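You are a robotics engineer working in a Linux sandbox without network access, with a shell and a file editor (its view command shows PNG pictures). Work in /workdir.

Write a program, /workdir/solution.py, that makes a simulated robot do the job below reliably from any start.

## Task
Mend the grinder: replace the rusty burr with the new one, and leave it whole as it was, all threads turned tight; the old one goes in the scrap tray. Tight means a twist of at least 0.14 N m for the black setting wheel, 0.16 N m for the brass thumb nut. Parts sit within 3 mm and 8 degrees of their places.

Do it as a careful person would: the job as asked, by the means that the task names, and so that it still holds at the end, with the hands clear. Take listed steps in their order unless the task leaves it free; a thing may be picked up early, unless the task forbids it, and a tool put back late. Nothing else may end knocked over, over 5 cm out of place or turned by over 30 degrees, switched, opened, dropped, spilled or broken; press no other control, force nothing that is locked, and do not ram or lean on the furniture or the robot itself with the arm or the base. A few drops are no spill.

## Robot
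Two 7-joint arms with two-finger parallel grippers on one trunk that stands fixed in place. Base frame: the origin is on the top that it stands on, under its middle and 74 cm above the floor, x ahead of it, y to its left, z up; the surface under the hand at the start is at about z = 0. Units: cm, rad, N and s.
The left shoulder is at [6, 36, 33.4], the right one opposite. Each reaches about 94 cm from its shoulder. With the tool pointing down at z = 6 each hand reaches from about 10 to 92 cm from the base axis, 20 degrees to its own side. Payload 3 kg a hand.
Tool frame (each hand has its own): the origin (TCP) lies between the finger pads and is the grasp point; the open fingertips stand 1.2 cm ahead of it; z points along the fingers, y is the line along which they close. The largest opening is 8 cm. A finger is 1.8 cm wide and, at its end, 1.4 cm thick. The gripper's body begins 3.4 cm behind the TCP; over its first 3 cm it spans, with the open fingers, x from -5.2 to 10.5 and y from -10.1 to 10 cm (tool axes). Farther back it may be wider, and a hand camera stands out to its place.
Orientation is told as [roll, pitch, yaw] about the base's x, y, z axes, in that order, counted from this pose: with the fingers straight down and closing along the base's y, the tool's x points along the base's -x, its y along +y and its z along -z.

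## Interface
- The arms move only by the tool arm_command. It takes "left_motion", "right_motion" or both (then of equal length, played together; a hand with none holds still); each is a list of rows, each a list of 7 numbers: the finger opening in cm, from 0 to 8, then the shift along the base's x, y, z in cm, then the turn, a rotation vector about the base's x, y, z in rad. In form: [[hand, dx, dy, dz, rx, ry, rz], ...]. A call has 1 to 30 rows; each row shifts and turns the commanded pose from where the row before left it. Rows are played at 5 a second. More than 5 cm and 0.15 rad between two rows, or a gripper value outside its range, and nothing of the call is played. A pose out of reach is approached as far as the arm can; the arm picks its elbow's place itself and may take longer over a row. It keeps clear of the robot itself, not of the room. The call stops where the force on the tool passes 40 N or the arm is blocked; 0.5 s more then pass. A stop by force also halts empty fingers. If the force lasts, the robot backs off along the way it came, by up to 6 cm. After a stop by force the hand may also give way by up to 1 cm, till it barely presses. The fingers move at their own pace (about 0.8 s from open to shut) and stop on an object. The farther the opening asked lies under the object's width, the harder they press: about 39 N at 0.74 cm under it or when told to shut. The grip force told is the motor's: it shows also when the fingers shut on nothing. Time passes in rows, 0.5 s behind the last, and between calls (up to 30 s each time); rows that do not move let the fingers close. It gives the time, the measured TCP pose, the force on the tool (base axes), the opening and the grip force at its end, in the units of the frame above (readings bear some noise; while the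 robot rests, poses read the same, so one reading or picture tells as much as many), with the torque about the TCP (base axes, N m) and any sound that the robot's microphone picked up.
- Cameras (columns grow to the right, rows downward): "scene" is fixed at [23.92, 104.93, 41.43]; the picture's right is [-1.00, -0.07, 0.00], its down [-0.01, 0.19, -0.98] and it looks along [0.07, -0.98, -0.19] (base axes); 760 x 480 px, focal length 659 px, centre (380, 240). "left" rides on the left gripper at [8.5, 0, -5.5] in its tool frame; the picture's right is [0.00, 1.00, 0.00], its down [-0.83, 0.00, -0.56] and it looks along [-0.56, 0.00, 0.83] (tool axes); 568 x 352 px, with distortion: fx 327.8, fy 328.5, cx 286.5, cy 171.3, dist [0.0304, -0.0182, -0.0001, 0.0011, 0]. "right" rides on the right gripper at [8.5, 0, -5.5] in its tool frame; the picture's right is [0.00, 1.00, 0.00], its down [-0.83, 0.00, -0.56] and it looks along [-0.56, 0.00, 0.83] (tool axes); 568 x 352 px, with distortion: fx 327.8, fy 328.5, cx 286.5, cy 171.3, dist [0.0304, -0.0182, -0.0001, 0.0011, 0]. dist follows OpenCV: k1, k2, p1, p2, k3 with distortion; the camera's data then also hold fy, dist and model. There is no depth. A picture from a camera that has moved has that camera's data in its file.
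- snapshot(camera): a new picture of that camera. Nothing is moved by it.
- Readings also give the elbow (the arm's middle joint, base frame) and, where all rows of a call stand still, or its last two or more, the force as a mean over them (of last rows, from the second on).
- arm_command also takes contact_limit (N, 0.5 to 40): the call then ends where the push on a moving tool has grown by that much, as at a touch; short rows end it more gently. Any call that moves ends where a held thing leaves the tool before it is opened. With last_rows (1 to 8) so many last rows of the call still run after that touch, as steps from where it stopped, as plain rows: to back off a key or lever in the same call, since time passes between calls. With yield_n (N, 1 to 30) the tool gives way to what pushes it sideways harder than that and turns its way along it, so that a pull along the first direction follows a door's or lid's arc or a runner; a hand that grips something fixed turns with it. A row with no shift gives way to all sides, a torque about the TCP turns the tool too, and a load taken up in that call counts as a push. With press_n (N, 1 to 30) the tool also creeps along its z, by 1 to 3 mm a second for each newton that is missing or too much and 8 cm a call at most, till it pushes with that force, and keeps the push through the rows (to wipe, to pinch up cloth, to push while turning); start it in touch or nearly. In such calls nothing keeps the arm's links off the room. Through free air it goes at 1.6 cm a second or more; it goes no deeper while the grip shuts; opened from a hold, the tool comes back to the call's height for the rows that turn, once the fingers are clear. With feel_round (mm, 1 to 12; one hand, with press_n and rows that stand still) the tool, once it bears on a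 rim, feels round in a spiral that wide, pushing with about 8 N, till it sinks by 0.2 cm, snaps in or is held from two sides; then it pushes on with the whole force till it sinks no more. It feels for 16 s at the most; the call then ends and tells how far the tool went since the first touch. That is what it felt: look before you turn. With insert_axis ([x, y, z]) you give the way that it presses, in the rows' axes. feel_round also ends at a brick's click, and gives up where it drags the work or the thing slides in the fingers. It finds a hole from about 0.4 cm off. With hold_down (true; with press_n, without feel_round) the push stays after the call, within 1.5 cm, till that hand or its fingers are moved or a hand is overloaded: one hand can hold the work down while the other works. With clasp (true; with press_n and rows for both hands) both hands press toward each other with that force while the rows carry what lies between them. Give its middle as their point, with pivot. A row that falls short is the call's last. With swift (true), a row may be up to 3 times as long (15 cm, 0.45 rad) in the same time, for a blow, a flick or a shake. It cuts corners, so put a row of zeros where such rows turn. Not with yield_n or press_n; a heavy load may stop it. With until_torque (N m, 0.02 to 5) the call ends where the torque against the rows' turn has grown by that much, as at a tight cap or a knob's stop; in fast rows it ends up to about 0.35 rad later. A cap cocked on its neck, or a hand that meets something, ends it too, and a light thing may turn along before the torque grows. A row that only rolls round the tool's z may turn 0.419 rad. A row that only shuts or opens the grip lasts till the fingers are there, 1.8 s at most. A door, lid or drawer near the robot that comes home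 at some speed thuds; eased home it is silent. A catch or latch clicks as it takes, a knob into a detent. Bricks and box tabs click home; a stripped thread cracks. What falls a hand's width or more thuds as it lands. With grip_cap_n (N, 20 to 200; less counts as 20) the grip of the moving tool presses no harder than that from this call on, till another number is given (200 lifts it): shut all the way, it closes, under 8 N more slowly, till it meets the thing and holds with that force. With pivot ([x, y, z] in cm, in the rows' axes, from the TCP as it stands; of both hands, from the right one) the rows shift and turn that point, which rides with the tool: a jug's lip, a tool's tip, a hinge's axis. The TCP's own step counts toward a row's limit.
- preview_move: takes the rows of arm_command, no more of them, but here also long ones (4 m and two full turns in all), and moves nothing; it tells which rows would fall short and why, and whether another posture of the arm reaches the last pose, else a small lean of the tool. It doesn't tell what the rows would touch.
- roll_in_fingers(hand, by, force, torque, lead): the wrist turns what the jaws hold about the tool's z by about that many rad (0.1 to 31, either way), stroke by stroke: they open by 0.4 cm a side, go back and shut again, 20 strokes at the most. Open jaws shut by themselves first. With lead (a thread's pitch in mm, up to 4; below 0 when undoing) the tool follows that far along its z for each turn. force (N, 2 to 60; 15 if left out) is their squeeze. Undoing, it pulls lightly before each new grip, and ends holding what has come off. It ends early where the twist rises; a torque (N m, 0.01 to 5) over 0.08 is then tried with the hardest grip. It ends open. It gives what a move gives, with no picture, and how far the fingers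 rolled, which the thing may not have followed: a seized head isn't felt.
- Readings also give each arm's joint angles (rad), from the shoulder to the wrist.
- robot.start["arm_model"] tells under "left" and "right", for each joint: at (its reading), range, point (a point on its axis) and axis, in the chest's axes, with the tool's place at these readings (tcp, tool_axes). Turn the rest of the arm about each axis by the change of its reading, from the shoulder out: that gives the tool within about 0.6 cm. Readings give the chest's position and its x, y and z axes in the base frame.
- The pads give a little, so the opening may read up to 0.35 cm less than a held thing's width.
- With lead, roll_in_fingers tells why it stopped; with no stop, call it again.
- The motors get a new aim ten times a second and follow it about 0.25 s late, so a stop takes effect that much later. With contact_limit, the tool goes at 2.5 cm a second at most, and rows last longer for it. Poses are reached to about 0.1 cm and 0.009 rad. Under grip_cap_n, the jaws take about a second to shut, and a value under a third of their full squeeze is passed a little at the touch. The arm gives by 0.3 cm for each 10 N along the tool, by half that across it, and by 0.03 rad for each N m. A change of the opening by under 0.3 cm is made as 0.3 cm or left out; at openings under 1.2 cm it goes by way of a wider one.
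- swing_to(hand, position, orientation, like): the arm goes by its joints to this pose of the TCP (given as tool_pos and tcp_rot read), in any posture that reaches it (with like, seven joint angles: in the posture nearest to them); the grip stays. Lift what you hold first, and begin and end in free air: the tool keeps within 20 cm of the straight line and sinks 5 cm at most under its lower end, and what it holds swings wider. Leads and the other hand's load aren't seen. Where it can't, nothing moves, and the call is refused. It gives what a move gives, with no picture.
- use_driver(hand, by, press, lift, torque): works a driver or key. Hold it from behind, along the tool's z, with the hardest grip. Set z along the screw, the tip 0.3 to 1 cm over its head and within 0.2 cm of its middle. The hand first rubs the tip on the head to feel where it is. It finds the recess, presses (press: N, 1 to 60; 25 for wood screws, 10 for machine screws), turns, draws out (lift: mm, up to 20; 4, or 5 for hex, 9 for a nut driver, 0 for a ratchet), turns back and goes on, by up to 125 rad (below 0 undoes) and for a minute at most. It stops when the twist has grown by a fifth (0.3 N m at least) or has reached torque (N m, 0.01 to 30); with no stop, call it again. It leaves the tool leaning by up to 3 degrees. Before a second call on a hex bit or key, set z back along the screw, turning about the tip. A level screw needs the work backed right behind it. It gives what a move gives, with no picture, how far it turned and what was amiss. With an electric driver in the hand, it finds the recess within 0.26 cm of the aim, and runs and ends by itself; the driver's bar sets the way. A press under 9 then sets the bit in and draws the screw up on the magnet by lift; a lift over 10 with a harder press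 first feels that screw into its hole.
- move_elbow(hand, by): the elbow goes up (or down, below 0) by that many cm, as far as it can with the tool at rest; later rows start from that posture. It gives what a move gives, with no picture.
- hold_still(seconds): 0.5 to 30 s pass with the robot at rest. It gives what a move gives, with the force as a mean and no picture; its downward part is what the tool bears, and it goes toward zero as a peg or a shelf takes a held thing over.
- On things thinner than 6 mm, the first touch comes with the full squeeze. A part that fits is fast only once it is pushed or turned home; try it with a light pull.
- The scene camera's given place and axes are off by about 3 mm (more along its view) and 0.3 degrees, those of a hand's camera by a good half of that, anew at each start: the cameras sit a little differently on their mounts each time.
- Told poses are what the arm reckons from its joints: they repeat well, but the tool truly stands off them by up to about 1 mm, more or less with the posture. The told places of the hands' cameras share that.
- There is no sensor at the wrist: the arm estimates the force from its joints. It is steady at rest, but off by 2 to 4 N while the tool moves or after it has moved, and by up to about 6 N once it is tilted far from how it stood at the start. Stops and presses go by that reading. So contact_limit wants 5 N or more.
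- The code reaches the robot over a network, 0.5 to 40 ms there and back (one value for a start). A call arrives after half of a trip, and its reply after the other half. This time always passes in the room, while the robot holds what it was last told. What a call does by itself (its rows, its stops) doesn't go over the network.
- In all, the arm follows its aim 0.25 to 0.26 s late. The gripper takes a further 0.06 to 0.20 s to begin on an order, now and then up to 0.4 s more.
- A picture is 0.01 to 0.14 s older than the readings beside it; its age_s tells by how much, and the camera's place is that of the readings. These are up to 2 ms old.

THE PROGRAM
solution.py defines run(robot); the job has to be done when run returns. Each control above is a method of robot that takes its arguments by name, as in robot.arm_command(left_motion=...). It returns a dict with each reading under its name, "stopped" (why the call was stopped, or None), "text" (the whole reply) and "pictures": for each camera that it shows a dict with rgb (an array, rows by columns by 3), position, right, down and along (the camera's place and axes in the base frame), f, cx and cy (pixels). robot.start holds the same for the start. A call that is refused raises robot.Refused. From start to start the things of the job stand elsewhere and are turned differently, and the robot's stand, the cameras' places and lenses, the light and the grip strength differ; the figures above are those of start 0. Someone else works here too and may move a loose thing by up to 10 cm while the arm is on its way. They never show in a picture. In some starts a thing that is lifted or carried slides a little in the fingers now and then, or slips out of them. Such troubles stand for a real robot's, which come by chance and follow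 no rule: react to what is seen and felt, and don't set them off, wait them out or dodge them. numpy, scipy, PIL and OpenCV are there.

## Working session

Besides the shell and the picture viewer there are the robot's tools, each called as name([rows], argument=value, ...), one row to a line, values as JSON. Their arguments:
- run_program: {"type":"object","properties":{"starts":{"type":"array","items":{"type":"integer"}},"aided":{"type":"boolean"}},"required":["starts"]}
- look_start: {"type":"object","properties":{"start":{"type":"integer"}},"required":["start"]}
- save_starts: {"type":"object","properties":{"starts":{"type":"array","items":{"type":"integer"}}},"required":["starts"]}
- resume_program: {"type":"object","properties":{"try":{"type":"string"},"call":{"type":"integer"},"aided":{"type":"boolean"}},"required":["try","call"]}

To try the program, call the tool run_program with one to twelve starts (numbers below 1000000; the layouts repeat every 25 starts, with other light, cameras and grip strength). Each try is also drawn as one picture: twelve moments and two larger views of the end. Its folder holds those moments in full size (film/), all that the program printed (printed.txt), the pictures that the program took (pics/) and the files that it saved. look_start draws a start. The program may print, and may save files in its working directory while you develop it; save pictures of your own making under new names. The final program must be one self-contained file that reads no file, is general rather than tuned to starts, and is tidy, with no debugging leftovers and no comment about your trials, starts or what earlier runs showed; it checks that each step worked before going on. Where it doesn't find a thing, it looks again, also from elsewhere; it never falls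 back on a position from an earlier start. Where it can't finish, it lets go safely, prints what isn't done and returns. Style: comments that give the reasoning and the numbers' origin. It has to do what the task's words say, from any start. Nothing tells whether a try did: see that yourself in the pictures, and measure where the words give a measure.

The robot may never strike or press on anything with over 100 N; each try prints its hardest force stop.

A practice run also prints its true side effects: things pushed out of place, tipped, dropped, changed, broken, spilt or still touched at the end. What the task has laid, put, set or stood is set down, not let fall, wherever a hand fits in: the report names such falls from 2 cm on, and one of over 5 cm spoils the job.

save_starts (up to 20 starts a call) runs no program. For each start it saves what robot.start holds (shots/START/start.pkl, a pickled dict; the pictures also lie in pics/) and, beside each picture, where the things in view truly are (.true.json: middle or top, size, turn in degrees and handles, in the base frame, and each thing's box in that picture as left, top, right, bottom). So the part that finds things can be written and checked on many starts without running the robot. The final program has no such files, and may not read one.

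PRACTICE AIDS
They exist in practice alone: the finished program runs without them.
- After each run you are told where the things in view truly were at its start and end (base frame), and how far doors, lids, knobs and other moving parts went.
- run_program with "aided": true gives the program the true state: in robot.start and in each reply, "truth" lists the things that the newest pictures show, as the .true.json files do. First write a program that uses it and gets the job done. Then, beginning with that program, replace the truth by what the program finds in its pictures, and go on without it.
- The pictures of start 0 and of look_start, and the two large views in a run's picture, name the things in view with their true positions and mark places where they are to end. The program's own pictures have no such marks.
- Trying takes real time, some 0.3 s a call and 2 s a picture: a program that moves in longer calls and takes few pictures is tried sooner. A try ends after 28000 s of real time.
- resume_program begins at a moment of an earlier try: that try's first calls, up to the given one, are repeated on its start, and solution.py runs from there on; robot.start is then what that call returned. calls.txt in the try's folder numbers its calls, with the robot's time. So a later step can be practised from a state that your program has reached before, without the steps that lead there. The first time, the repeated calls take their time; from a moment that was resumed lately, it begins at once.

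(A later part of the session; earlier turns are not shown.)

```bash
cd /workdir; cat dev/src/c_vision.py
```

```text
# ------------------------------------------------------------------------------------------------
# Seeing
# ------------------------------------------------------------------------------------------------

COLOURS = ('wood', 'brass', 'rust', 'blue', 'grey', 'dark', 'glare')
WOOD_TINT = np.array([0.32, 0.43])  # log(red / green) and log(green / blue) of the table in white light


def finger(side, width):
    """One finger in the tool's axes, drawn a little stout, as it only serves to hide things."""
    loops = [(1.05, -0.1, 1.55, 1.3), (1.05, -0.1, 1.75, -1.0), (1.3, 0.0, 3.2, -3.4)]
    return [np.array([(x * half, side * (width / 2 + y), z) for x, y in ((-1, y0), (1, y0), (1, y1), (-1, y1))])
            for half, y0, y1, z in loops]


def sample(image, pixels):
    """The image between its pixels; zero outside it."""
    flat = np.zeros(((pixels[..., 0].size // 1000 + 1) * 1000, 2), np.float32)  # OpenCV wants short rows
    flat[:pixels[..., 0].size] = pixels.reshape(-1, 2)
    values = cv2.remap(image, flat.reshape(-1, 1000, 2), None, cv2.INTER_LINEAR)
    return values.reshape(len(flat), *image.shape[2:])[:pixels[..., 0].size].reshape(pixels.shape[:-1] + image.shape[2:])


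class View:
    """A picture from a hand's camera, freed of the lens's distortion and sorted into colours and edges."""

    def __init__(self, picture, arm):
        self.focal = np.array([picture['f'], picture.get('fy', picture['f'])])
        self.centre = np.array([picture['cx'], picture['cy']])
        self.told = np.array(picture['position']), np.array([picture[axis] for axis in ('right', 'down', 'along')]).T
        self.mount = arm.mount
        width = arm.reading('width')
        self.fingers = Thing('fingers', Shape([finger(-1, width), finger(1, width)]), arm.tcp, arm.turn)
        lens = np.array([[self.focal[0], 0, self.centre[0]], [0, self.focal[1], self.centre[1]], [0, 0, 1]])
        maps = cv2.initUndistortRectifyMap(lens, np.array(picture.get('dist', [0.0] * 5)), None, lens,
                                           picture['rgb'].shape[1::-1], cv2.CV_32FC1)
        self.rgb = cv2.remap(picture['rgb'].astype(np.float32), *maps, cv2.INTER_LINEAR, borderMode=cv2.BORDER_REPLICATE)
        self.clear = 1 - self.cover([self.fingers])
        self.clear[:3] = self.clear[-3:] = self.clear[:, :3] = self.clear[:, -3:] = 0
        self.sort_colours(arm)
        self.find_edges()

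    def sort_colours(self, arm):
        rgb = cv2.GaussianBlur(self.rgb, (0, 0), 1.0)
        tint = -np.diff(np.log(rgb + 6), axis=2)  # the 6 keeps the grain of dark spots out of it
        woody = (np.abs(tint - WOOD_TINT) < [0.2, 0.3]).all(2) & (self.clear > 0)
        if arm.cast is None:  # the first picture is mostly of the table, and gives the camera's cast
            arm.cast = np.median(tint[woody], axis=0) - WOOD_TINT
        warm, yellow = np.moveaxis(tint - arm.cast, 2, 0)
        light = rgb[..., 1] / (np.median(rgb[woody][:, 1]) if woody.sum() > 2000 else 140)
        glare = rgb.min(2) > 215
        brass = (yellow > 0.85) | ((yellow > 0.5) & (yellow > 3 * warm))
        rust = (warm > 0.52) & ~brass
        blue = (warm < -0.17) & (yellow < -0.12)
        grey = (np.abs(warm) < 0.15) & (np.abs(yellow) < 0.2) & ~blue
        dark = (grey & (light < 0.85)) | ((light < 0.25) & ~brass & ~rust & (yellow < 0.3))
        wood = (warm > 0.12) & (yellow > 0.12) & ~(brass | rust | grey | dark)
        masks = (wood, brass, rust, blue, grey | dark, dark, glare)
        self.colours = {name: mask * self.clear for name, mask in zip(COLOURS, masks)}

    def find_edges(self):
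        """The colour gradients' products, in shares of the local brightness, so that shade does no harm."""
        rgb = cv2.GaussianBlur(self.rgb, (0, 0), 0.8)
        level = cv2.GaussianBlur(self.rgb.mean(2), (0, 0), 7) + 25
        across, down = (cv2.Scharr(rgb, -1, *way, scale=1 / 32) / level[..., None] for way in ((1, 0), (0, 1)))
        self.gradients = np.dstack([(across ** 2).mean(2), (across * down).mean(2), (down ** 2).mean(2)])

    def camera(self):
        """The camera's place and axes, with what has been learnt about its mount."""
        place, axes = self.told
        return place + axes @ self.mount[:3], axes @ turn_about(self.mount[3:], 1)

    def project(self, points):
        place, axes = self.camera()
        local = (points - place) @ axes
        return local[..., :2] / np.maximum(local[..., 2:], 0.5) * self.focal + self.centre

    def hull(self, corners):
        return corners[cv2.convexHull(self.project(corners).astype(np.float32), returnPoints=False)[:, 0]]

    def cover(self, things, margin=0):
        """The part of the picture that the things take up."""
        mask = np.zeros(self.rgb.shape[:2], np.uint8)
        for thing in things:
            for corners in thing.shape.corners:
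                cv2.fillConvexPoly(mask, np.round(self.project(self.hull(thing.world(corners)))).astype(np.int32), 1)
        return cv2.dilate(mask, np.ones((2 * margin + 1,) * 2, np.uint8)).astype(np.float32)

    def hidden(self, points, things):
        """Whether the ray to each point runs through one of the things, by more than a graze."""
        eye = self.camera()[0]
        hidden = np.zeros(len(points), bool)
        for thing in things:
            start, rays = (eye - thing.place) @ thing.turn, (points - eye) @ thing.turn
            for faces in thing.shape.faces:
                outside, slopes = faces[:, :3] @ start + faces[:, 3] + 0.03, rays @ faces[:, :3].T + 1e-9
                crossings = -outside / slopes
                entry = np.where(slopes < 0, crossings, 0).max(1)
                hidden |= entry < np.where(slopes > 0, crossings, 1).min(1).clip(max=1)
        return hidden

    def outline(self, thing, others):
        """Points, 3 pixels apart, on the edges that a thing should show here, and the edges' normals."""
        loops = [self.hull(thing.world(corners)) for corners in thing.shape.corners]
        loops += [thing.world(rim) for rim in thing.shape.rims]
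        points, runs = map(np.vstack, zip(*(along_loop(loop, 3, self.project(loop)) for loop in loops)))
        pixels = self.project(points)
        normals = (self.project(points + 1e-3 * runs) - pixels) @ [[0, -1], [1, 0]]
        shown = np.flatnonzero(sample(self.clear, pixels) > 0.99)
        shown = shown[~self.hidden(points[shown], [thing, *others])]
        return points[shown], normals[shown] / np.linalg.norm(normals[shown], axis=1, keepdims=True)

    def edge_strength(self, pixels, normals):
        """From 0 to 1, how sharply the picture changes along the normals and not across them."""
        xx, xy, yy = np.moveaxis(sample(self.gradients, pixels), -1, 0)
        x, y = np.moveaxis(normals, -1, 0)
        lengthwise = xx * x * x + 2 * xy * x * y + yy * y * y
        excess = np.sqrt(np.abs(lengthwise)) - np.sqrt(np.abs(xx + yy - lengthwise))
        excess = np.maximum(excess, 0) * sample(self.clear, pixels)
        return excess / (excess + 0.03)  # the wood's grain stays under 0.015, a part's edge is over 0.04


def colour_scores(shape, views, places, turn, others=()):
    """How well the pictures' colours suit a shape at each of the places; what others cover does not count."""
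    clears = [view.clear * (1 - view.cover(others, 2)) for view in views]
    scores = 0.0
    for colour, weight, points in shape.marks:
        found = seen = 0.0
        for view, clear in zip(views, clears):
            pixels = view.project(places[:, None] + points @ turn.T)
            found = found + sample(view.colours[colour] * clear, pixels).mean(1)
            seen = seen + sample(clear, pixels).mean(1)
        scores = scores + weight * found / (seen + 0.2)  # so that a glimpse counts for less than a full view
    return scores


def peaks(scores, places, count, spacing):
    """The indices of the best places that lie at least so far apart."""
    scores, best = scores.copy(), []
    while len(best) < count and scores.max() > -np.inf:
        best.append(np.argmax(scores))
        scores[np.hypot(*(places[:, :2] - places[best[-1], :2]).T) < spacing] = -np.inf
    return best


def slack_of(shift, turn=0.0, lift=0.0, tilt=0.0):
    """The slack of a thing that stands on a more or less level face."""
    sizes = np.array([shift, shift, lift, tilt, tilt, turn])
    return np.diag(sizes)[sizes > 0]


def fit(thing, views, slack, others=(), learn_mount=False, rough=False):
    """Move a thing till its edges lie on those of the pictures; gives how well they do, from 0 to 1.

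    slack has a row (shift, turn) for each way in which the thing may be off, sized by how far.
    With learn_mount, the camera's place on its hand is set right along with it.
    """
    mount, free = views[0].mount, len(slack)
    if learn_mount:  # the task gives about 2 mm and 0.2 degrees
        slack = block_diag(slack, np.diag([0.2] * 3 + [0.004] * 3))
    start = thing.place, thing.turn, mount.copy()

    def put(amounts):
        change = amounts @ slack
        thing.place, thing.turn = start[0] + change[:3], turn_about(change[3:6], 1) @ start[1]
        if learn_mount:
            mount[:] = start[2] + change[6:]

    amounts, quality = np.zeros(len(slack)), 0.0
    dice = np.random.default_rng(0)
    for spread in (1.0,) if rough else (1.0, 0.25, 0.0, 0.0):
        outlines = [(view, *view.outline(thing, others)) for view in views]
        outlines = [(view, (points - thing.place) @ thing.turn, normals) for view, points, normals in outlines if len(points)]
        if sum(len(points) for _, points, _ in outlines) < 12:
            return 0.0

        # How far each edge point moves along its normal for each way of being off ...
        def offsets(amounts):
            put(amounts)
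            return np.concatenate([(view.project(thing.world(points)) * normals).sum(1) for view, points, normals in outlines])
        moves = np.column_stack([offsets(amounts + 0.01 * way) for way in np.eye(len(slack))])
        moves = 100 * (moves - offsets(amounts)[:, None])
        # ... and the picture's edges along that normal, in steps of half a pixel.
        reach = min(spread * np.abs(moves).sum(1).max(), 40) + 5
        steps = np.arange(-2 * int(reach), 2 * int(reach) + 1) / 2
        edges = np.vstack([view.edge_strength(view.project(thing.world(points))[:, None] + steps[:, None] * normals[:, None], normals[:, None])
                           for view, points, normals in outlines])
        rows = np.arange(len(edges))
        at = lambda table, shifts: table[rows, np.clip(np.round(2 * (shifts - steps[0])).astype(int), 0, len(steps) - 1)]

        change = np.zeros(len(slack))
        if spread:  # try many poses at once, as the nearest edge need not be the right one
            trials = np.zeros((2000, len(slack)))
            trials[1:, :free] = dice.uniform(-spread, spread, (1999, free))
            scores = at(ndimage.gaussian_filter1d(edges, 2.0), trials @ moves.T).mean(1)
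            change = trials[np.argmax(scores - 0.02 * ((amounts + trials) ** 2).sum(1))]
        for _ in range(8):  # each point is drawn toward the strong edges within a pixel or two of it
            pull = edges ** 4 * np.exp(-0.5 * ((steps - (moves @ change)[:, None]) / 1.3) ** 2)
            mass = pull.sum(1) + 1e-9
            weighted = moves.T * (mass / (mass + 0.2))
            change = np.linalg.solve(weighted @ moves + 4 * np.eye(len(slack)), weighted @ (pull @ steps / mass) - 4 * amounts)
        amounts = amounts + change
        put(amounts)
        quality = at(edges, moves @ change).sum() / (len(edges) + 5)
    return quality


def find(thing, views, places, turns, others=(), tries=2):
    """Set a thing where the pictures show it best, among the places and turns; gives that merit.

    Its colours pick the likely places and its edges decide among them.
    """
    size = np.ptp(thing.shape.cloud[:, 1])
    scores = np.array([colour_scores(thing.shape, views, places, turn, others) for turn in turns])
    found = []
    for index in peaks(scores.max(0), places, tries, size / 2):
        thing.place, thing.turn = places[index], turns[np.argmax(scores[:, index])]
        edges = fit(thing, views, slack_of(1.3, 0.2 * (len(turns) > 1)), others)
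        colours = colour_scores(thing.shape, views, thing.place[None], thing.turn, others)[0]
        found.append((edges + 0.5 * colours, thing.place, thing.turn))
    merit, thing.place, thing.turn = max(found, key=lambda item: item[0])
    return merit


def lump_scores(view, places, radius, parts):
    """How fully edges enclose each place at about that radius (0 to 1), and whether the picture can tell.

    The edges of the known parts and of the lamps' glare do not count.
    """
    eye, axes = view.camera()
    glare = cv2.dilate(cv2.erode(view.colours['glare'], np.ones((9, 9))), np.ones((35, 35)))
    clear = view.clear * (1 - glare) * (1 - view.cover(parts, 3))
    ways, middles = circle(1, 0, count=12)[:, None, :2], view.project(places)
    radii = radius * view.focal[0] / np.maximum((places - eye) @ axes[:, 2], 5)
    pixels = middles[:, None, None] + ways * np.multiply.outer(radii, np.linspace(0.7, 1.4, 10))[:, None, :, None]
    strengths = (view.edge_strength(pixels, ways) * sample(clear, pixels)).max(2)
    return np.sort(strengths, axis=1)[:, :8].mean(1), sample(clear, middles)  # a straight edge fills only the best third


def colour_share(thing, views):
    """How much of what a thing covers in the pictures has its colour."""
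    masks = [view.cover([thing]) * view.clear for view in views]
    found = sum((mask * view.colours[thing.shape.marks[0][0]]).sum() for mask, view in zip(masks, views))
    return found / (sum(mask.sum() for mask in masks) + 1)


def recognise(part, views, spot, others):
    """Lay a part about a spot in the way that suits the pictures best; gives how well its edges do."""
    middle = (part.shape.corners[0].min(0) + part.shape.corners[-1].max(0)) / 2
    points = [middle] if len(part.shape.corners) < 3 else [0.6 * UP, *part.handles]  # the crank's hub or its knob
    slack = slack_of(0.25 * part.width + 0.4, 0.25)
    trials = []
    for rest in part.rests:
        poses = []
        for turn in level_turns(TURN, TURN / 16) if part.holds or abs(rest[2, 2]) < 0.9 else [np.eye(3)]:
            for point in points:
                part.lay(point, spot, turn @ rest)
                poses.append((fit(part, views, slack, others, rough=True), part.place, part.turn))
        for _, part.place, part.turn in sorted(poses, key=lambda pose: -pose[0])[:2]:
            trials.append((fit(part, views, slack_of(0.3, 0.15, 0.05), others), part.place, part.turn))
    quality, part.place, part.turn = max(trials, key=lambda trial: trial[0])
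    return quality


def grid(middle, reach, step, z=0.0):
    """Places on a level disc."""
    offsets = np.arange(-reach, reach + 1e-6, step)
    return np.array([(middle[0] + x, middle[1] + y, z) for x in offsets for y in offsets if np.hypot(x, y) <= reach])


def level_turns(period, step=np.radians(15)):
    return [turn_about(UP, yaw) for yaw in np.arange(0, period - 1e-6, step)]
```

```bash
cd /workdir; cat dev/src/cz_table.py dev/src/d_arm.py
```

```text
class Table:
    """Where the table top is free, on a grid of 1 cm.  All else counts as a wall."""

    CORNER = np.array([-14.0, -70.0])
    SIZE = (98, 141)
    LOW_WALL = 28.0  # within the table's outline: a little over the leaflet that stands there
    HIGH_WALL = 42.0  # beyond it: the tallest thing on the counter

    def __init__(self, views):
        self.cells = np.dstack([*(np.indices(self.SIZE) + self.CORNER[:, None, None]), np.zeros(self.SIZE)])
        self.views = views
        bare = np.any([sample(self.bare(view), view.project(self.cells)) > 0.5 for view in views], axis=0)
        # The counter is of wood too, but its side parts it from the top on which the robot stands.
        patches, _ = ndimage.label(ndimage.binary_opening(bare, np.ones((3, 3))))
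        near = patches[(patches > 0) & (np.linalg.norm(self.cells, axis=2) < 45)]
        self.top = patches == np.argmax(np.bincount(near, minlength=2))
        self.wall_in([], [])

    @staticmethod
    def bare(view):
        """The wood in a picture, with the lamps' glare on it."""
        wood = view.colours['wood'] > 0
        holes, count = ndimage.label(ndimage.binary_fill_holes(wood) & ~wood)
        shade = ndimage.mean(view.colours['dark'] + view.colours['blue'], holes, np.arange(count + 1))
        return (wood | ((holes > 0) & (shade[holes] < 0.1))).astype(np.float32)

    def wall_in(self, things, posts):
        """Leave as wall only what neither the things, which may move, nor the robot's posts account for."""
        strange, covered = np.zeros((2, *self.SIZE), bool)
        for view in self.views:
            pixels = view.project(self.cells)
            shown, behind = sample(view.clear, pixels) > 0.5, sample(view.cover(things, 6), pixels) > 0
            strange |= shown & ~behind
            covered |= shown & behind
        free = self.top | (covered & ~strange)
        for post in posts:
            free |= np.linalg.norm(self.cells[..., :2] - post[:2], axis=2) < 17
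        free |= ~ndimage.binary_opening(~free, np.ones((3, 3)))
        self.gaps = ndimage.distance_transform_edt(free)
        within = cv2.fillConvexPoly(np.zeros(self.SIZE), cv2.convexHull(np.argwhere(self.top)[:, ::-1].astype(np.int32)), 1)
        heights = np.where(free, 0, np.where(within, self.LOW_WALL, self.HIGH_WALL))
        roof = (self.cells + heights[..., None] * UP)[::4, ::4][~free[::4, ::4]]
        faces = [self.cells[(heights >= z) & ndimage.binary_dilation(heights < z)][::2] + z * UP
                 for z in np.arange(3.5, self.HIGH_WALL + 1, 3.5)]
        self.walls = np.vstack([roof, *faces])

    def places(self, step=1):
        """The places on the top, and those that things on it may hide."""
        return self.cells[::step, ::step][ndimage.distance_transform_edt(~self.top)[::step, ::step] < 9]

    def hides(self, eye, points):
        """Whether a low wall stands between an eye and each point."""
        shares = np.linspace(0, min(self.LOW_WALL / eye[2], 1), 8)
        return np.any([self.gap(points + share * (eye - points)) < 0.5 for share in shares], axis=0)

    def gap(self, points):
        return ndimage.map_coordinates(self.gaps, (points[:, :2] - self.CORNER).T, order=1)


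# ------------------------------------------------------------------------------------------------
# Arms
# ------------------------------------------------------------------------------------------------

TOOL_DOWN = np.diag([-1.0, 1.0, -1.0])  # the tool's axes at roll = pitch = yaw = 0
ROW_TURN = 0.14  # a row may turn 0.15 rad ...
ROW_ROLL = 0.418  # ... or 0.419 rad if it only rolls about the tool's z
CALL_ROWS = 30
LEANS = (-0.7, 1.15)  # the hand leans no farther, to keep the wrist off the table


@dataclass
class Pose:
    """A pose of the tool.  Its fingers always close along a level line.

    yaw is the heading of the side that faces away from the camera; it counts on past a half
    turn, as the wrist does.  lean tips the gripper's body toward that side and so lifts the camera.
    """
    tcp: np.ndarray
    yaw: float
    lean: float = 0.0

    @property
    def turn(self):
        return turn_about(UP, self.yaw) @ turn_about([0, 1, 0], self.lean) @ TOOL_DOWN

    def near(self, other):
        return np.linalg.norm(self.tcp - other.tcp) + abs(self.yaw - other.yaw) + abs(self.lean - other.lean) < 0.01

    def shifted(self, shift):
        return Pose(self.tcp + shift, self.yaw, self.lean)

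    def at_height(self, z):
        return self.shifted((z - self.tcp[2]) * UP)


class Arm:
    """One arm: its readings, what it can reach, and its moves."""

    def __init__(self, robot, side):
        self.robot, self.side = robot, side
        self.outward = 1.0 if side == 'left' else -1.0
        self.reply = robot.start
        self.load = None  # the part in the fingers
        self.mount = np.zeros(6)  # shift and turn by which the camera sits off its told place
        self.cast = None  # the camera's colour cast
        self.opening = min(self.reading('width'), 8.0)
        model = robot.start['arm_model'][side]
        shoulder, elbow, wrist = np.array(model['point'])[[0, 3, 4]]
        tool_z = self.turn[:, 2]
        self.shoulder = shoulder + robot.start['chest position']
        self.upper_arm = np.linalg.norm(elbow - shoulder)
        self.forearm = np.linalg.norm(wrist - elbow)
        self.hand_length = (model['tcp'] - wrist) @ tool_z
        self.wrist_offset = np.linalg.norm(np.cross(model['tcp'] - wrist, tool_z))
        self.roll_middle = np.mean(model['range'][6])
        self.roll_span = np.ptp(model['range'][6]) / 2
        self.resume()

    def reading(self, name):
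        return self.reply[f'{self.side}_{name}']

    @property
    def tcp(self):
        return np.array(self.reading('tool_pos'))

    @property
    def turn(self):
        return Rotation.from_euler('xyz', self.reading('tcp_rot')).as_matrix() @ TOOL_DOWN

    def resume(self):
        """Count on from the measured pose, as the robot does after a stop."""
        self.aim = self.tcp, self.turn
        x, y, z = self.turn.T
        yaw = np.arctan2(-y[0], y[1])
        self.pose = self.make_pose(self.tcp, yaw, np.arctan2(x[2], -z[2]))

    def bearing(self, point):
        return np.arctan2(point[1] - self.shoulder[1], point[0] - self.shoulder[0])

    def middle_yaw(self, point):
        """The yaw that has joint 7 in the middle of its range."""
        return self.bearing(point) + self.outward * self.roll_middle

    def make_pose(self, tcp, yaw, lean=0.0):
        """The pose with its yaw counted the way round that the wrist can get there."""
        middle = self.middle_yaw(tcp)
        return Pose(np.array(tcp, float), middle + wrap(yaw - middle), lean)

    def posture(self, pose):
        """Roughly: elbow, wrist and flange with the elbow up, and the least slack of the joints (rad).

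        The wrist's centre lies beside the tool's axis, toward the forearm, and the forearm's
        slope follows from the wrist's centre; a few rounds settle both.  Joint 6 bends 0.58 rad
        past straight, so the wrist keeps its side till the forearm is about that much steeper.
        """
        x, _, z = pose.turn.T
        flange = pose.tcp - self.hand_length * z
        along = heading(self.bearing(flange))
        for _ in range(4):
            beside = unit(along - (along @ z) * z)
            wrist = flange - self.wrist_offset * beside
            span = np.linalg.norm(wrist - self.shoulder)
            corner = (span ** 2 + self.forearm ** 2 - self.upper_arm ** 2) / (2 * span * self.forearm)
            slope = np.arcsin((wrist[2] - self.shoulder[2]) / span) - np.arccos(np.clip(corner, -1, 1))
            out = heading(self.bearing(wrist))
            along = np.cos(slope + 0.3) * out + np.sin(slope + 0.3) * UP
        elbow = wrist - self.forearm * (np.cos(slope) * out + np.sin(slope) * UP)
        roll = -self.outward * np.arctan2(np.cross(beside, -x) @ z, -beside @ x)
        slack = min(self.roll_span - abs(wrap(roll - self.roll_middle)),
                    np.arccos(np.clip(along @ z, -1, 1)) - 0.1,  # joint 6's stop
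                    (span - 21) / 10,  # the elbow's stop, at about 20 cm from the shoulder
                    (self.upper_arm + self.forearm - 0.7 - span) / 6)  # stretched out
        return np.array([elbow, wrist, flange]), slack

    def line(self, goal, step):
        """Poses on the straight way from the last asked pose to the goal."""
        start = self.pose
        swing = np.hypot(goal.yaw - start.yaw, goal.lean - start.lean)
        count = int(max(np.linalg.norm(goal.tcp - start.tcp) / step, swing / ROW_TURN)) + 1
        return [Pose(start.tcp + k * (goal.tcp - start.tcp), start.yaw + k * (goal.yaw - start.yaw),
                     start.lean + k * (goal.lean - start.lean))
                for k in np.arange(1, count + 1) / count]

    def arc(self, start, goal, step=4.0):
        """Poses on a curve round the shoulder; unlike a line it never cuts in toward the arm."""
        a, b = (np.array([apart(p.tcp, self.shoulder), self.bearing(p.tcp), p.tcp[2], p.yaw, p.lean])
                for p in (start, goal))
        length = np.linalg.norm((b - a)[:3] * [1, max(a[0], b[0]), 1])
        count = int(max(length / step, np.linalg.norm((b - a)[3:]) / ROW_TURN)) + 1
        foot = self.shoulder * [1, 1, 0]
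        return [Pose(foot + reach * heading(bearing) + z * UP, yaw, lean)
                for reach, bearing, z, yaw, lean in np.linspace(a, b, count + 1)[1:]]

    def rows(self, poses):
        """Rows through the poses, rounded as the robot rounds them, and the aim they end at."""
        (tcp, turn), rows = self.aim, []
        for pose in poses:
            shift = np.round(pose.tcp - tcp, 2)
            swing = np.round(Rotation.from_matrix(pose.turn @ turn.T).as_rotvec(), 3)
            tcp, turn = tcp + shift, turn_about(swing, 1) @ turn
            rows.append([self.opening, *shift, *swing])
        return rows, (tcp, turn)

    def can_play(self, poses):
        """Ask the robot whether it could follow the poses; it knows its own body best."""
        poses = poses[::-(len(poses) // CALL_ROWS + 1)][::-1]
        reply = self.robot.preview_move(**{f'{self.side}_motion': np.array(self.rows(poses)[0]).tolist()})
        return f'{self.side} hand would fall short' not in reply

    def command(self, rows, **options):
        """Play rows; True if they ran to their end.  Raises Lost if the load has gone."""
        self.reply = self.robot.arm_command(**{f'{self.side}_motion': np.array(rows, float).tolist()}, **options)
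        stopped = self.reply['stopped']
        if stopped or 'press_n' in options:
            self.resume()
        if self.load and self.reading('width') < self.load.width / 2:
            lost, self.load = self.load, None
            lost.follow(self)
            raise Lost(f'the {lost.name} slipped out of the fingers', lost)
        return not stopped

    def play(self, poses, **options):
        for first in range(0, len(poses), CALL_ROWS):
            batch = poses[first:first + CALL_ROWS]
            rows, self.aim = self.rows(batch)
            self.pose = batch[-1]
            if not self.command(rows, **options):
                return False
        return True

    def move(self, goal, step=3.0, **options):
        return self.play(self.line(goal, step), **options)

    def shift(self, by, step=3.0, **options):
        return self.move(self.pose.shifted(by), step, **options)

    def settle(self, goal):
        """Go to a pose close by, and trim off the millimetre by which the arm may miss it."""
        self.move(goal, 1.0)
        for _ in range(2):
            miss = goal.tcp - self.tcp
            if np.linalg.norm(miss[:2]) < 0.025 and abs(miss[2]) < 0.06:
                break
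            self.shift(miss)

    def stretch_out(self, bearing, z):
        """Reach out level, with the shoulder facing the hand and the upper arm leaning toward it."""
        tcp = self.shoulder * [1, 1, 0] + 60 * heading(bearing) + z * UP
        self.reply = self.robot.swing_to(hand=self.side, position=tcp.tolist(), orientation=[0, 0, float(bearing)],
                                         like=[float(-self.outward * bearing), 0.1, 0, 1.6, 0, 1.3, 0])
        self.resume()

    def raise_elbow(self):
        """The arm lets its elbow drift outward, or swings it there at a tight spot; posture() has it up."""
        if np.linalg.norm(self.posture(self.pose)[0][0] - self.reading('elbow')) > 9:
            self.reply = self.robot.move_elbow(hand=self.side, by=30)

    def look(self):
        return View(self.robot.snapshot(camera=self.side)['pictures'][self.side], self)

    def open(self, opening):
        self.load, self.opening = None, opening
        self.command([[opening] + [0] * 6])

    def release(self):
        self.open(min(self.reading('width') + 1.0, 8.0))

    def grip(self, part, squeeze=40.0):
        """Shut the fingers on a part with at most that force."""
        self.opening = 0.0
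        self.command([[0] * 7], grip_cap_n=squeeze)
        # The pads give by 0.35 cm at most; a fallen part may be caught at a thinner or thicker place.
        if abs(self.reading('width') - part.width) > (part.width / 4 if part.fallen else 0.35):
            raise Lost(f'the fingers did not shut on the {part.name}', part)

    def roll(self, yaw, rise=0.0):
        """Roll the upright tool about its own axis to a yaw, in the longest rows allowed."""
        count = int(abs(yaw - self.pose.yaw) / ROW_ROLL) + 1
        turns = np.diff(np.round(np.linspace(0, yaw - self.pose.yaw, count + 1), 3))
        rises = np.diff(np.round(np.linspace(0, rise, count + 1), 2))
        self.aim = self.aim[0] + rises.sum() * UP, turn_about(UP, turns.sum()) @ self.aim[1]
        self.pose = Pose(self.pose.tcp + rises.sum() * UP, self.pose.yaw + turns.sum())
        return self.command([[self.opening, 0, 0, dz, 0, 0, a] for dz, a in zip(rises, turns)])

    def feel_down(self, reach, force):
        """Press the load down and feel round in a spiral (reach in mm) till it finds its hole."""
        self.command([[0] * 7] * 2, press_n=force, feel_round=reach, insert_axis=[0, 0, -1])


def hand_boxes(opening):
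    """The gripper as boxes in the tool's axes: rows of (lower corner, upper corner)."""
    gap = opening / 2
    boxes = [[(-2.1, -10.2, -5.0), (2.1, 10.2, -3.4)],  # the palm's narrow front
             [(-3.2, -10.4, -10.5), (3.2, 10.4, -4.8)],  # its body
             [(-5.2, -3.0, -10.0), (-3.0, 3.0, -4.3)],  # the box on its back
             [(7.0, -2.5, -9.0), (10.6, 2.5, -3.6)],  # the camera
             [(3.0, -2.5, -11.5), (9.5, 2.5, -6.5)]]  # the camera's bracket
    for side in (-1, 1):
        for thick, z0, z1 in ((1.4, -1.0, 1.2), (2.7, -3.4, -1.0)):  # a finger's end and its root
            y0, y1 = sorted([side * gap, side * (gap + thick)])
            boxes.append([(-0.95, y0, z0), (0.95, y1, z1)])
    return np.array(boxes)


def hand_corners(opening):
    return np.array([corner for box in hand_boxes(opening) for corner in itertools.product(*box.T)])


def hand_depth(ups):
    """How far the gripper reaches under the TCP, with a millimetre to spare, given the way up in its axes."""
    return 0.1 - (hand_corners(0.0) @ ups.T).min(0)


def landing_lean(part):
    """The lean at which to set a held part down, and how far from upright that leaves it.

    The camera on one side and the box on the other limit the lean near the table.  A fallen
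    part is let go of from up to 1.2 cm if that is what it takes to tip it over its edge.
    """
    upright = part.upright_lean()
    leans = np.append(np.linspace(*LEANS, 60), np.clip(upright, *LEANS))
    ups = np.column_stack([np.sin(leans), 0 * leans, -np.cos(leans)])
    falls, tilts = np.maximum(hand_depth(ups) - part.depth(ups), 0), np.abs(wrap(leans - upright))
    best = np.argmin(np.where(falls < 1.2, np.maximum(tilts - 0.3, 0) + 0.1 * tilts + 0.08 * falls, np.inf))
    return leans[best], tilts[best]


def trunk_balls(working, idle):
    """The robot's post, the arms' bases and the idle upper arm as balls: rows of (x, y, z, radius)."""
    balls = [(0, 0, 3, 5.2), (1.5, 0, 9, 5), (-6, 0, 10, 5)]
    balls += [(-0.23 * (z - 10), 0, z, 3.2) for z in range(14, 80, 4)]
    for arm, height in ((working, 30), (idle, 70)):
        x, y, _ = arm.shoulder
        balls += [(x, y, z, 6) for z in range(15, height, 5)] + [(x - 9, y, 2, 9)]
        # The foot, with the margin that the robot keeps from it: 11 cm round up to 15 cm high.
        balls += [(*point, 3.5) for z in (2, 7, 11.5) for point in circle(7.5, z, count=14) + [x, y, 0]]
        side = heading(arm.bearing(arm.tcp) + np.pi / 2)
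        balls += [(*(arm.shoulder + k * side), 6.2) for k in (-7.5, -4, 0, 4, 7.5)]
    return np.array(balls, float)


class Room:
    """How much room one arm has at a pose, among balls that stand for all else."""

    PLENTY = 4.0
    THICKNESS = np.array([[5.5], [6.0], [6.0], [5.0], [4.5], [4.0]])  # the radii of the links

    def __init__(self, arm, balls, opening, load=None):
        self.corners = hand_corners(opening)
        self.bodies = [(np.zeros(3), np.eye(3), hand_boxes(opening))]  # place and axes on the tool, and boxes in those axes
        if load:
            self.bodies.append((*load.in_hand, np.array([[corners.min(0), corners.max(0)] for corners in load.shape.corners])))
        self.arm, self.balls = arm, balls

    def clearance(self, pose):
        """The least gap to anything, in cm; below zero if the pose is out of reach."""
        (elbow, wrist, flange), slack = self.arm.posture(pose)
        turn = pose.turn
        if slack < 0.1 or pose.tcp[2] + (self.corners @ turn[2]).min() < -0.05:
            return -1.0
        centres, radii = self.balls[:, :3], self.balls[:, 3]
        gaps = [self.PLENTY]
        near = np.linalg.norm(centres - pose.tcp, axis=1) - radii < 21
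        for place, axes, boxes in self.bodies if near.any() else ():
            local = (((centres[near] - pose.tcp) @ turn - place) @ axes)[:, None]
            outside = np.maximum(np.maximum(boxes[:, 0] - local, local - boxes[:, 1]), 0)
            gaps.append((np.sqrt((outside ** 2).sum(2).min(1)) - radii[near]).min())
        # The forearm reaches round the wrist on the trunk's side, 13 cm out; when the elbow drifts,
        # that bulge swings back by up to 0.4 rad.
        z = turn[:, 2]
        bulge = wrist + 8.5 * self.arm.outward * unit(np.cross(z, flange - wrist))
        swung = flange + turn_about(z, 0.4 * self.arm.outward) @ (bulge - flange)
        ends = np.array([(pose.tcp - 15 * z, flange - 4 * z), (flange, wrist), (wrist, elbow),
                         (wrist, bulge), (bulge, swung), (bulge, (wrist + elbow) / 2)])
        runs, offsets = ends[:, 1] - ends[:, 0], centres - ends[:, :1]
        along = (offsets @ runs[..., None])[..., 0]
        shares = np.clip(along / (runs ** 2).sum(1)[:, None], 0, 1)
        squares = (offsets ** 2).sum(2) - 2 * shares * along + shares ** 2 * (runs ** 2).sum(1)[:, None]
        return min(*gaps, (np.sqrt(np.abs(squares)) - radii - self.THICKNESS).min())

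    def merit(self, pose):
        """Rates a pose to work at, coming from above: room counts first, then slack in the joints."""
        gap = self.clearance(pose)
        for rise in (4, 8):
            if gap > 0.2:
                gap = min(gap, self.clearance(pose.shifted(rise * UP)))
        if gap <= 0.2:
            return -np.inf
        return 2 * np.sqrt(gap) + 3 * min(self.arm.posture(pose)[1], 0.6)
```

```bash
cd /workdir; sed -n 1,380p dev/src/e_job.py
```

```text
# ------------------------------------------------------------------------------------------------
# The job
# ------------------------------------------------------------------------------------------------

HIGH = 46.0  # the hands start at up to this height, so the room is free there
YAWS = np.arange(24) * TURN / 24
STRAIGHT_DOWN = np.radians(34)  # the lean at which a hand's camera looks straight down
TRIES = 12  # for bringing one part to one place; relays and rightings count too
SEEN = 0.4  # edges suit the right pose by 0.45 to 0.8, and a wrong one by under 0.35


class Job:
    def __init__(self, robot):
        self.robot = robot
        self.arms = [Arm(robot, 'left'), Arm(robot, 'right')]
        self.grinder, self.tray, self.board = Thing('grinder', BODY), Thing('scrap tray', TRAY), Thing('board', BOARD)
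        self.parts = make_parts()
        self.nut, self.crank, self.wheel, self.hopper, self.rusty, self.new = self.parts
        self.table = None
        self.missing = []  # things that are to be searched for
        self.working = None  # the arm that is out over the table
        self.mechanic = None  # the arm that works on the stack from above

    def steps(self):
        stack = [self.nut, self.crank, self.wheel, self.hopper]
        yield 'find the things', self.survey
        for part in stack:
            yield f'take off the {part.name}', lambda part=part: self.bring(part, self.table_poses)
        yield 'put the rusty burr in the tray', lambda: self.bring(self.rusty, self.tray_poses)
        for part in [self.new] + stack[::-1]:
            yield f'put on the {part.name}' + ' tight' * (part.pitch > 0), lambda part=part: self.bring(part, self.shaft_poses)
        yield 'check the work', self.check

    def other(self, arm):
        return self.arms[arm is self.arms[0]]

    # -- where things are

    def restack(self):
        """Make the grinder's shape carry the parts that are on it, and give those their places."""
        self.grinder.shape = BODY
        for part in self.parts:
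            if part.mounted:
                self.grinder.shape = self.grinder.shape.carrying(part.shape, part.seat + part.rise)
                if self.grinder.place is not None:
                    part.stand(self.grinder.place + (part.seat + part.rise) * UP, self.grinder.yaw)

    def things(self, *but):
        """What is known to stand about."""
        loose = [part for part in self.parts if not part.mounted and all(part is not arm.load for arm in self.arms)]
        return [thing for thing in (self.grinder, self.tray, self.board, *loose)
                if thing.place is not None and thing not in but]

    def on_floor(self, spots):
        """The spots, each at the level of what stands there."""
        spots = spots * [1, 1, 0]
        for thing, half, level in ((self.board, 4.6, 0.6), (self.tray, 5.2, 0.4), (self.grinder, 5.5, 7.04)):
            spots[np.abs((spots - thing.place) @ thing.turn)[:, :2].max(1) < half, 2] = level
        return spots

    def room(self, arm, opening, *but, load=None):
        points = np.vstack([thing.world(thing.shape.cloud) for thing in self.things(*but, load)] + [self.table.walls])
        balls = np.vstack([np.pad(points, ((0, 0), (0, 1))), trunk_balls(arm, self.other(arm))])
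        return Room(arm, balls, opening, load)

    # -- moving about

    @staticmethod
    def ways(arm, goal):
        """The corners of ways up, across and down to the goal, short ways first.

        Across is either straight round the shoulder, with the hand turning early, evenly or late,
        or by a detour that swings nearer to the shoulder or farther from it.
        """
        start, ways = arm.pose, []
        low, high = sorted([start.tcp[2], goal.tcp[2]])
        bearing, sweep = arm.bearing(start.tcp), arm.bearing(goal.tcp) - arm.bearing(start.tcp)
        rolls = start.yaw, (start.yaw + goal.yaw - sweep) / 2, goal.yaw - sweep
        detours = [[], [Pose(goal.tcp, start.yaw + sweep, start.lean)], [Pose(start.tcp, goal.yaw - sweep, goal.lean)]]
        for reach in (32, 40, 48):
            for roll in rolls:
                detours.append([Pose(arm.shoulder + reach * heading(bearing + k * sweep), roll + k * sweep) for k in (0.2, 0.8)])
                detours.append([Pose(arm.shoulder + reach * heading((bearing + sweep / 2) / 2), roll + sweep / 2)])
        for z in (*np.arange(high, max(high, HIGH) + 0.1, 3.0), *np.arange(high - 3, max(low, 20), -3.0)):
            for detour in detours:
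                corners = [pose.at_height(z) for pose in (start, *detour, goal)]
                length = sum(apart(a.tcp, b.tcp) for a, b in zip(corners, corners[1:]))
                ways.append((length + 2 * abs(z - high) + 5 * len(detour), corners))
        return [corners for _, corners in sorted(ways, key=lambda way: way[0])]

    def travel(self, arm, goal):
        """Take the hand to a pose by the shortest way that is clear; False if there is none."""
        room = self.room(arm, arm.load.width if arm.load else arm.opening, load=arm.load)
        arm.raise_elbow()
        start, refusals = arm.pose, 0
        for corners in self.ways(arm, goal):
            hops = list(zip(corners, corners[1:]))
            if any(room.clearance(pose) < 0.9 for a, b in hops[::-1] for pose in arm.arc(a, b, 2.0)[::-1]):
                continue
            legs = [arm.arc(start, corners[0])] + [arm.arc(a, b) for a, b in hops] + [arm.arc(corners[-1], goal)]
            if any(room.clearance(pose) < 0.2 for pose in legs[0][1:] + legs[-1]):
                continue
            if not arm.can_play(sum(legs, [])):
                refusals += 1
                if refusals == 8:
                    break
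                continue
            for leg in legs:
                if not leg[-1].near(arm.pose) and not arm.play(leg):
                    raise Lost(f'the {arm.side} arm met something on its way')
                arm.raise_elbow()
            return True
        return False

    def travel_to_best(self, arm, poses, rise):
        """Go to above the first of the poses that can be reached, and give that pose."""
        for pose in poses[:12]:
            above = pose.at_height(rise(pose.tcp[2]))
            if self.travel(arm, above) and arm.can_play(arm.line(pose, 3.0)):
                return pose
        raise NoWay(f'the {arm.side} arm finds no way there')

    def swing(self, arm, stations):
        """Take an empty hand, high up, through stations given as bearing and reach from its shoulder."""
        for bearing, reach in stations:
            tcp = arm.shoulder * [1, 1, 0] + reach * heading(bearing) + (HIGH + 2) * UP
            if not self.travel(arm, Pose(tcp, bearing)):
                raise Stuck(f'the {arm.side} arm cannot swing round')

    def rest(self, arm):
        """Swing an arm round, folded, and unfold it with its back to the grinder.

        The shoulder is much broader than deep, so that leaves the other hand the most room.
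        """
        away = arm.outward * np.clip(np.pi + arm.outward * arm.bearing(self.grinder.place), 1.6, 2.4)
        self.swing(arm, [(-0.25 * arm.outward, 30), (away, 30)])
        arm.stretch_out(away, HIGH + 2)

    def use(self, arm):
        if arm is not self.working:
            self.rest(self.working)
            self.swing(arm, [(arm.bearing(arm.tcp), 30), (-0.25 * arm.outward, 30)])
            self.working = arm

    # -- choosing how to hold and where to put

    @staticmethod
    def ranked(arm, rated):
        """The usable ones of (merit, pose) pairs, best first; less turning of the wrist breaks ties."""
        rated = [(merit - 0.15 * abs(pose.yaw - arm.pose.yaw), pose) for merit, pose in rated if merit > -np.inf]
        return [pose for _, pose in sorted(rated, key=lambda pair: -pair[0])]

    def stroke(self, arm, part):
        """The longest range of yaws through which the hand can turn a threaded part."""
        room = self.room(arm, part.opening, self.grinder)
        tcp = self.grinder.place + (part.seat + part.grip) * UP
        yaws = arm.middle_yaw(tcp) + np.linspace(-2.5, 2.5, 51)
        runs, count = ndimage.label([room.clearance(Pose(tcp, yaw)) > 1.0 for yaw in yaws])
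        if not count:
            raise NoWay(f'there is no room to turn the {part.name}')
        return yaws[runs == np.argmax(np.bincount(runs)[1:]) + 1][[0, -1]]

    def grasps(self, arm, part, for_shaft):
        """Poses at which to grip a part, best first; for_shaft, only those with which it can go on there."""
        if part.mounted and part.pitch:
            return [Pose(part.place + part.grip * UP, yaw) for yaw in np.linspace(*self.stroke(arm, part), 5)]
        under = self.grinder if part.mounted else self.board if apart(part.place, self.board.place) < 7 else None
        if part.fallen:
            return self.ranked(arm, self.rate_righting(arm, part, self.room(arm, part.opening, under)))
        room = self.room(arm, part.opening, part, under)
        # The palm would meet the shaft's top, so a burr goes on and off it in a leaning hand.
        # Otherwise the hand leans only to keep away from something close by.
        leans = [part.lean] if part.mounted or for_shaft else [0.0, -0.3, 0.5]
        rated, at_shaft = [], None
        for lean in leans:
            height = max(part.grip, hand_depth(Pose(UP, 0.0, lean).turn[2]) + 0.25 * (part.place[2] > 0.3 and not part.mounted))
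            for hold in part.holds or YAWS:
                pose = arm.make_pose(part.place + height * UP, part.yaw - hold, lean)
                merit = room.merit(pose) - 4 * (lean != leans[0])
                if for_shaft and merit > -np.inf:
                    if part.holds or at_shaft is None:
                        part.hold(pose)
                        at_shaft = max(merit for merit, _ in self.rate_shaft(arm, part))
                    merit = min(merit, at_shaft) + 0.2 * merit
                if part is self.crank:  # best squarely across the bar, with the knob away from the camera
                    merit -= 4 * abs(wrap(hold, np.pi)) + 3 * (np.cos(hold) < 0)
                rated.append((merit, pose))
        return self.ranked(arm, rated)

    @staticmethod
    def rate_righting(arm, part, room):
        """Grasps across a fallen part's axis, rated by how far leaning the other way then raises it.

        That takes a part from its side to upright, or from upside down to its side.
        """
        x, y, z = part.turn[:, 2]
        floor = part.world(part.shape.extremes)[:, 2].min()
        rated = []
        for yaw in YAWS if abs(z) > 0.95 else np.arctan2(y, x) + np.array([0, np.pi]):
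            for handle, lean in itertools.product(part.handles, np.linspace(*LEANS, 19)):
                turn = Pose(UP, yaw, lean).turn
                tcp = part.world(handle) - 0.4 * turn[:, 2]  # toward the fingertips, where the hand is freer to lean
                lift = max(floor + hand_depth(turn[2]) + 0.15 * (floor > 0.3) - tcp[2], 0)
                pose = arm.make_pose(tcp + lift * UP, yaw, lean)
                if lift < 0.35 and room.merit(pose) > -np.inf:
                    part.hold(pose)
                    rated.append((room.merit(pose) - 8 * max(landing_lean(part)[1], 0.2) - 0.5 * abs(lean - 0.3), pose))
        return rated

    def seated(self, arm, part, yaw, height):
        """The pose in which the hand holds a part upright on the shaft's line, at that height."""
        lean = part.upright_lean()
        if part.holds:  # the part's own yaw counts, so the hand's follows from it
            ahead = Pose(UP, 0.0, lean).turn @ part.in_hand[1][:, 0]
            yaw = self.grinder.yaw - np.arctan2(ahead[1], ahead[0])
        return arm.make_pose(self.grinder.place + height * UP - Pose(UP, yaw, lean).turn @ part.in_hand[0], yaw, lean)

    def rate_shaft(self, arm, part):
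        room = self.room(arm, part.width + 1, self.grinder, load=part)
        poses = [self.seated(arm, part, yaw, part.seat + part.entry) for yaw in ([0.0] if part.holds else YAWS)]
        return [(min(room.merit(pose), room.merit(pose.shifted((SHAFT_TOP - part.seat - 6) * UP)) if part.lean else np.inf), pose)
                for pose in poses]

    def shaft_poses(self, arm, part):
        return self.ranked(arm, self.rate_shaft(arm, part))

    @staticmethod
    def landing(arm, part, spot, yaw, lean):
        """The pose in which the held part, or else the hand, just comes down to a spot."""
        turn = Pose(UP, yaw, lean).turn
        offset = np.append(turn[:2] @ part.in_hand[0], -max(part.depth(turn[2]), hand_depth(turn[2])))
        return arm.make_pose(spot - offset, yaw, lean)

    def tray_poses(self, arm, part):
        """A leaning hand is low at its back; so near the rim it leans less, and the burr rocks upright."""
        room = self.room(arm, part.width + 1, load=part)
        rated = []
        for lean in {round(np.clip(part.upright_lean(), 0, most), 2) for most in (0.0, 0.3, 0.55)}:
            for yaw in self.tray.yaw + YAWS:
                pose = self.landing(arm, part, self.tray.place + 0.4 * UP, yaw, lean)
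                rated.append((room.merit(pose) + lean, pose))
        return self.ranked(arm, rated)

    def table_poses(self, arm, part, heir=None):
        """Poses that stand a part on free table near the grinder, where the heir can take it up for the shaft."""
        heir = heir or (self.mechanic if not part.lean else arm)
        spots = self.table.cells[ndimage.binary_erosion(self.table.top, iterations=4)]
        away = lambda point: np.hypot(*(spots - point).T[:2])
        scores = 0.5 * np.minimum(self.table.gap(spots), 14) - 0.25 * np.maximum(away(self.grinder.place), 19)
        for user in {arm, heir}:
            scores -= 0.4 * np.maximum(np.abs(away(user.shoulder) - 50) - 12, 0)
        # The gripper is 21 cm long: count room up to 11 cm from all that stands about, and 14 from the robot.
        bounds = [(thing.world(thing.shape.cloud.mean(0)), np.ptp(thing.shape.cloud[:, 0]) / 2, 11) for thing in self.things(part)]
        bounds += [(np.zeros(3), 7, 14)] + [(user.shoulder, 11, 14) for user in self.arms]
        for middle, radius, plenty in bounds:
            scores += np.where(away(middle) > radius + 5, 0.4 * np.minimum(away(middle) - radius, plenty), -np.inf)
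        room, heirs_room = self.room(arm, part.opening, load=part), self.room(heir, part.opening, part)
        lean = landing_lean(part)[0]
        rated = []
        for index in peaks(scores, spots, 70, 4.0):
            poses = [self.landing(arm, part, spots[index], yaw, lean) for yaw in YAWS]
            if part is self.crank:  # its knob needs the table under it, too
                knobs = np.array([pose.tcp + pose.turn @ part.in_hand[1] @ [9, 0, 0] for pose in poses])
                poses = [pose for pose, gap in zip(poses, self.table.gap(knobs)) if gap > 4]
            if heir is not arm or abs(part.lean - lean) > 0.1:
                merits = [heirs_room.merit(heir.make_pose(spots[index] + part.grip * UP, yaw, part.lean)) for yaw in YAWS]
                scores[index] += np.sort(merits)[-3]  # with a choice of ways, as the robot may refuse some
            best = self.ranked(arm, [(room.merit(pose) + scores[index], pose) for pose in poses])
            rated += [(room.merit(pose) + scores[index], pose) for pose in best[:4:3]]
            if len(rated) >= 12:
                break
        return self.ranked(arm, rated)

    def choose(self, part, goal, barred):
        """The arm that takes a part on, its grasps, and where it puts the part.

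        If no arm reaches both the part and the goal, one stands it down for the other;
        and a fallen part is stood up first.
        """
        first = self.working if part.lean else self.mechanic
        arms = sorted(self.arms, key=lambda arm: arm is not first)
        for arm in arms if not part.fallen else ():
            if (arm, 'take') in barred or (arm, 'put') in barred or (goal == self.shaft_poses and not part.lean and arm is not first):
                continue
            grasps = self.grasps(arm, part, goal == self.shaft_poses)
            if grasps:
                part.hold(grasps[0])
                if goal(arm, part):
                    return arm, grasps, goal
        for arm, other in (arms, arms[::-1]):
            grasps = (arm, 'take') not in barred and self.grasps(arm, part, False)
            if grasps:
                turn = Pose(UP, 0.0, part.lean).turn
                part.in_hand = -part.grip * turn[2], turn.T  # as it will be held once it stands elsewhere
                heirs = [heir for heir in arms[::-1] if (heir, 'put') not in barred and goal(heir, part)]
                heir = self.mechanic if self.mechanic in heirs or not heirs else heirs[0]
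                return arm, grasps, lambda *how: self.table_poses(*how, heir)
        raise Stuck(f'no hand can get at the {part.name}')

    # -- taking and putting

    def bring(self, part, goal):
        """Take a part from wherever it is to the goal, starting afresh when something is amiss."""
        barred = set()  # what the robot has refused, though the rough model of the arms allows it
        for _ in range(TRIES):
            try:
                self.recover(barred)
                if self.is_at(part, goal):
                    return
                arm, grasps, target = self.choose(part, goal, barred)
                self.use(arm)
                self.take(arm, part, grasps)
                barred -= {(arm, 'take') for arm in self.arms}
                if target == self.shaft_poses:
                    return self.put_on_shaft(arm, part)
                self.set_down(arm, part, target)
            except Lost as trouble:
                print(f'Trying again: {trouble}.')
                if isinstance(trouble, NoWay):
                    barred.add((self.working, 'put' if self.working.load else 'take'))
                elif trouble.thing and trouble.thing not in self.missing:
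                    self.missing.append(trouble.thing)
        raise Stuck(f'the {part.name} did not get there in {TRIES} tries')

    def is_at(self, part, goal):
        """Whether a part, as last seen, stands on the table or lies in the tray, if that is the goal."""
        if part.mounted or goal == self.shaft_poses:
            return False
        level = self.on_floor(part.place[None])[0, 2]
        return level == 0.4 if goal == self.tray_poses else level < 1 and not part.fallen

    def recover(self, barred):
        """Stand down what the hand still holds, and search for what is missing."""
        arm = self.working
        if arm.load:
            heir = self.other(arm) if (arm, 'put') in barred else None
            self.draw_off(arm)
            self.set_down(arm, arm.load, lambda *how: self.table_poses(*how, heir))
        if self.missing:
            arm.open(max(arm.opening, min(arm.reading('width') + 1.0, 8.0), 4.0))
            arm.shift(max(6.0, SHAFT_TOP + 4.2 - arm.tcp[2]) * UP)
        while self.missing:
            self.search(self.missing[-1])
            self.missing.pop()

    def reach_for(self, arm, part, grasps):
        """Bring the open fingers round a part.  It may be moved at any time, so look till the last."""
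        arm.open(part.opening)
        watched = self.grinder if part.mounted else part
        grasp = self.travel_to_best(arm, grasps, lambda z: max(z + 4, SHAFT_TOP + 4.2) if part.mounted else z + 6)
        place, turn = part.place, part.turn
        for rise in (arm.pose.tcp[2] - grasp.tcp[2], 0.0):
            if not rise and not arm.move(pose, 0.5, contact_limit=8):
                raise Lost(f'the fingers met something on their way to the {part.name}', part)
            self.see(arm, watched)
            swing = Rotation.from_matrix(part.turn @ turn.T).as_rotvec()[2] * (not part.round)
            pose = Pose(part.place + turn_about(UP, swing) @ (grasp.tcp - place), grasp.yaw + swing, grasp.lean).at_height(grasp.tcp[2])
            if apart(pose.tcp, grasp.tcp) > 1.0 or abs(swing) > 0.25:
                raise Lost(f'the {part.name} has moved')
            if rise:
                arm.move(pose.shifted(rise * UP))
        arm.settle(pose)

    def take(self, arm, part, grasps):
        self.reach_for(arm, part, grasps)
        if part.mounted and part.pitch:
            self.unscrew(arm, part)
        else:
            arm.grip(part)
        arm.load = part
        part.hold(arm)
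        if not part.fallen:
            part.in_hand[0][1] = 0.0  # the fingers have centred it
        if part.mounted:
            part.mounted = False
            self.restack()
            self.draw_off(arm)
        else:
            arm.shift(3 * UP)
```

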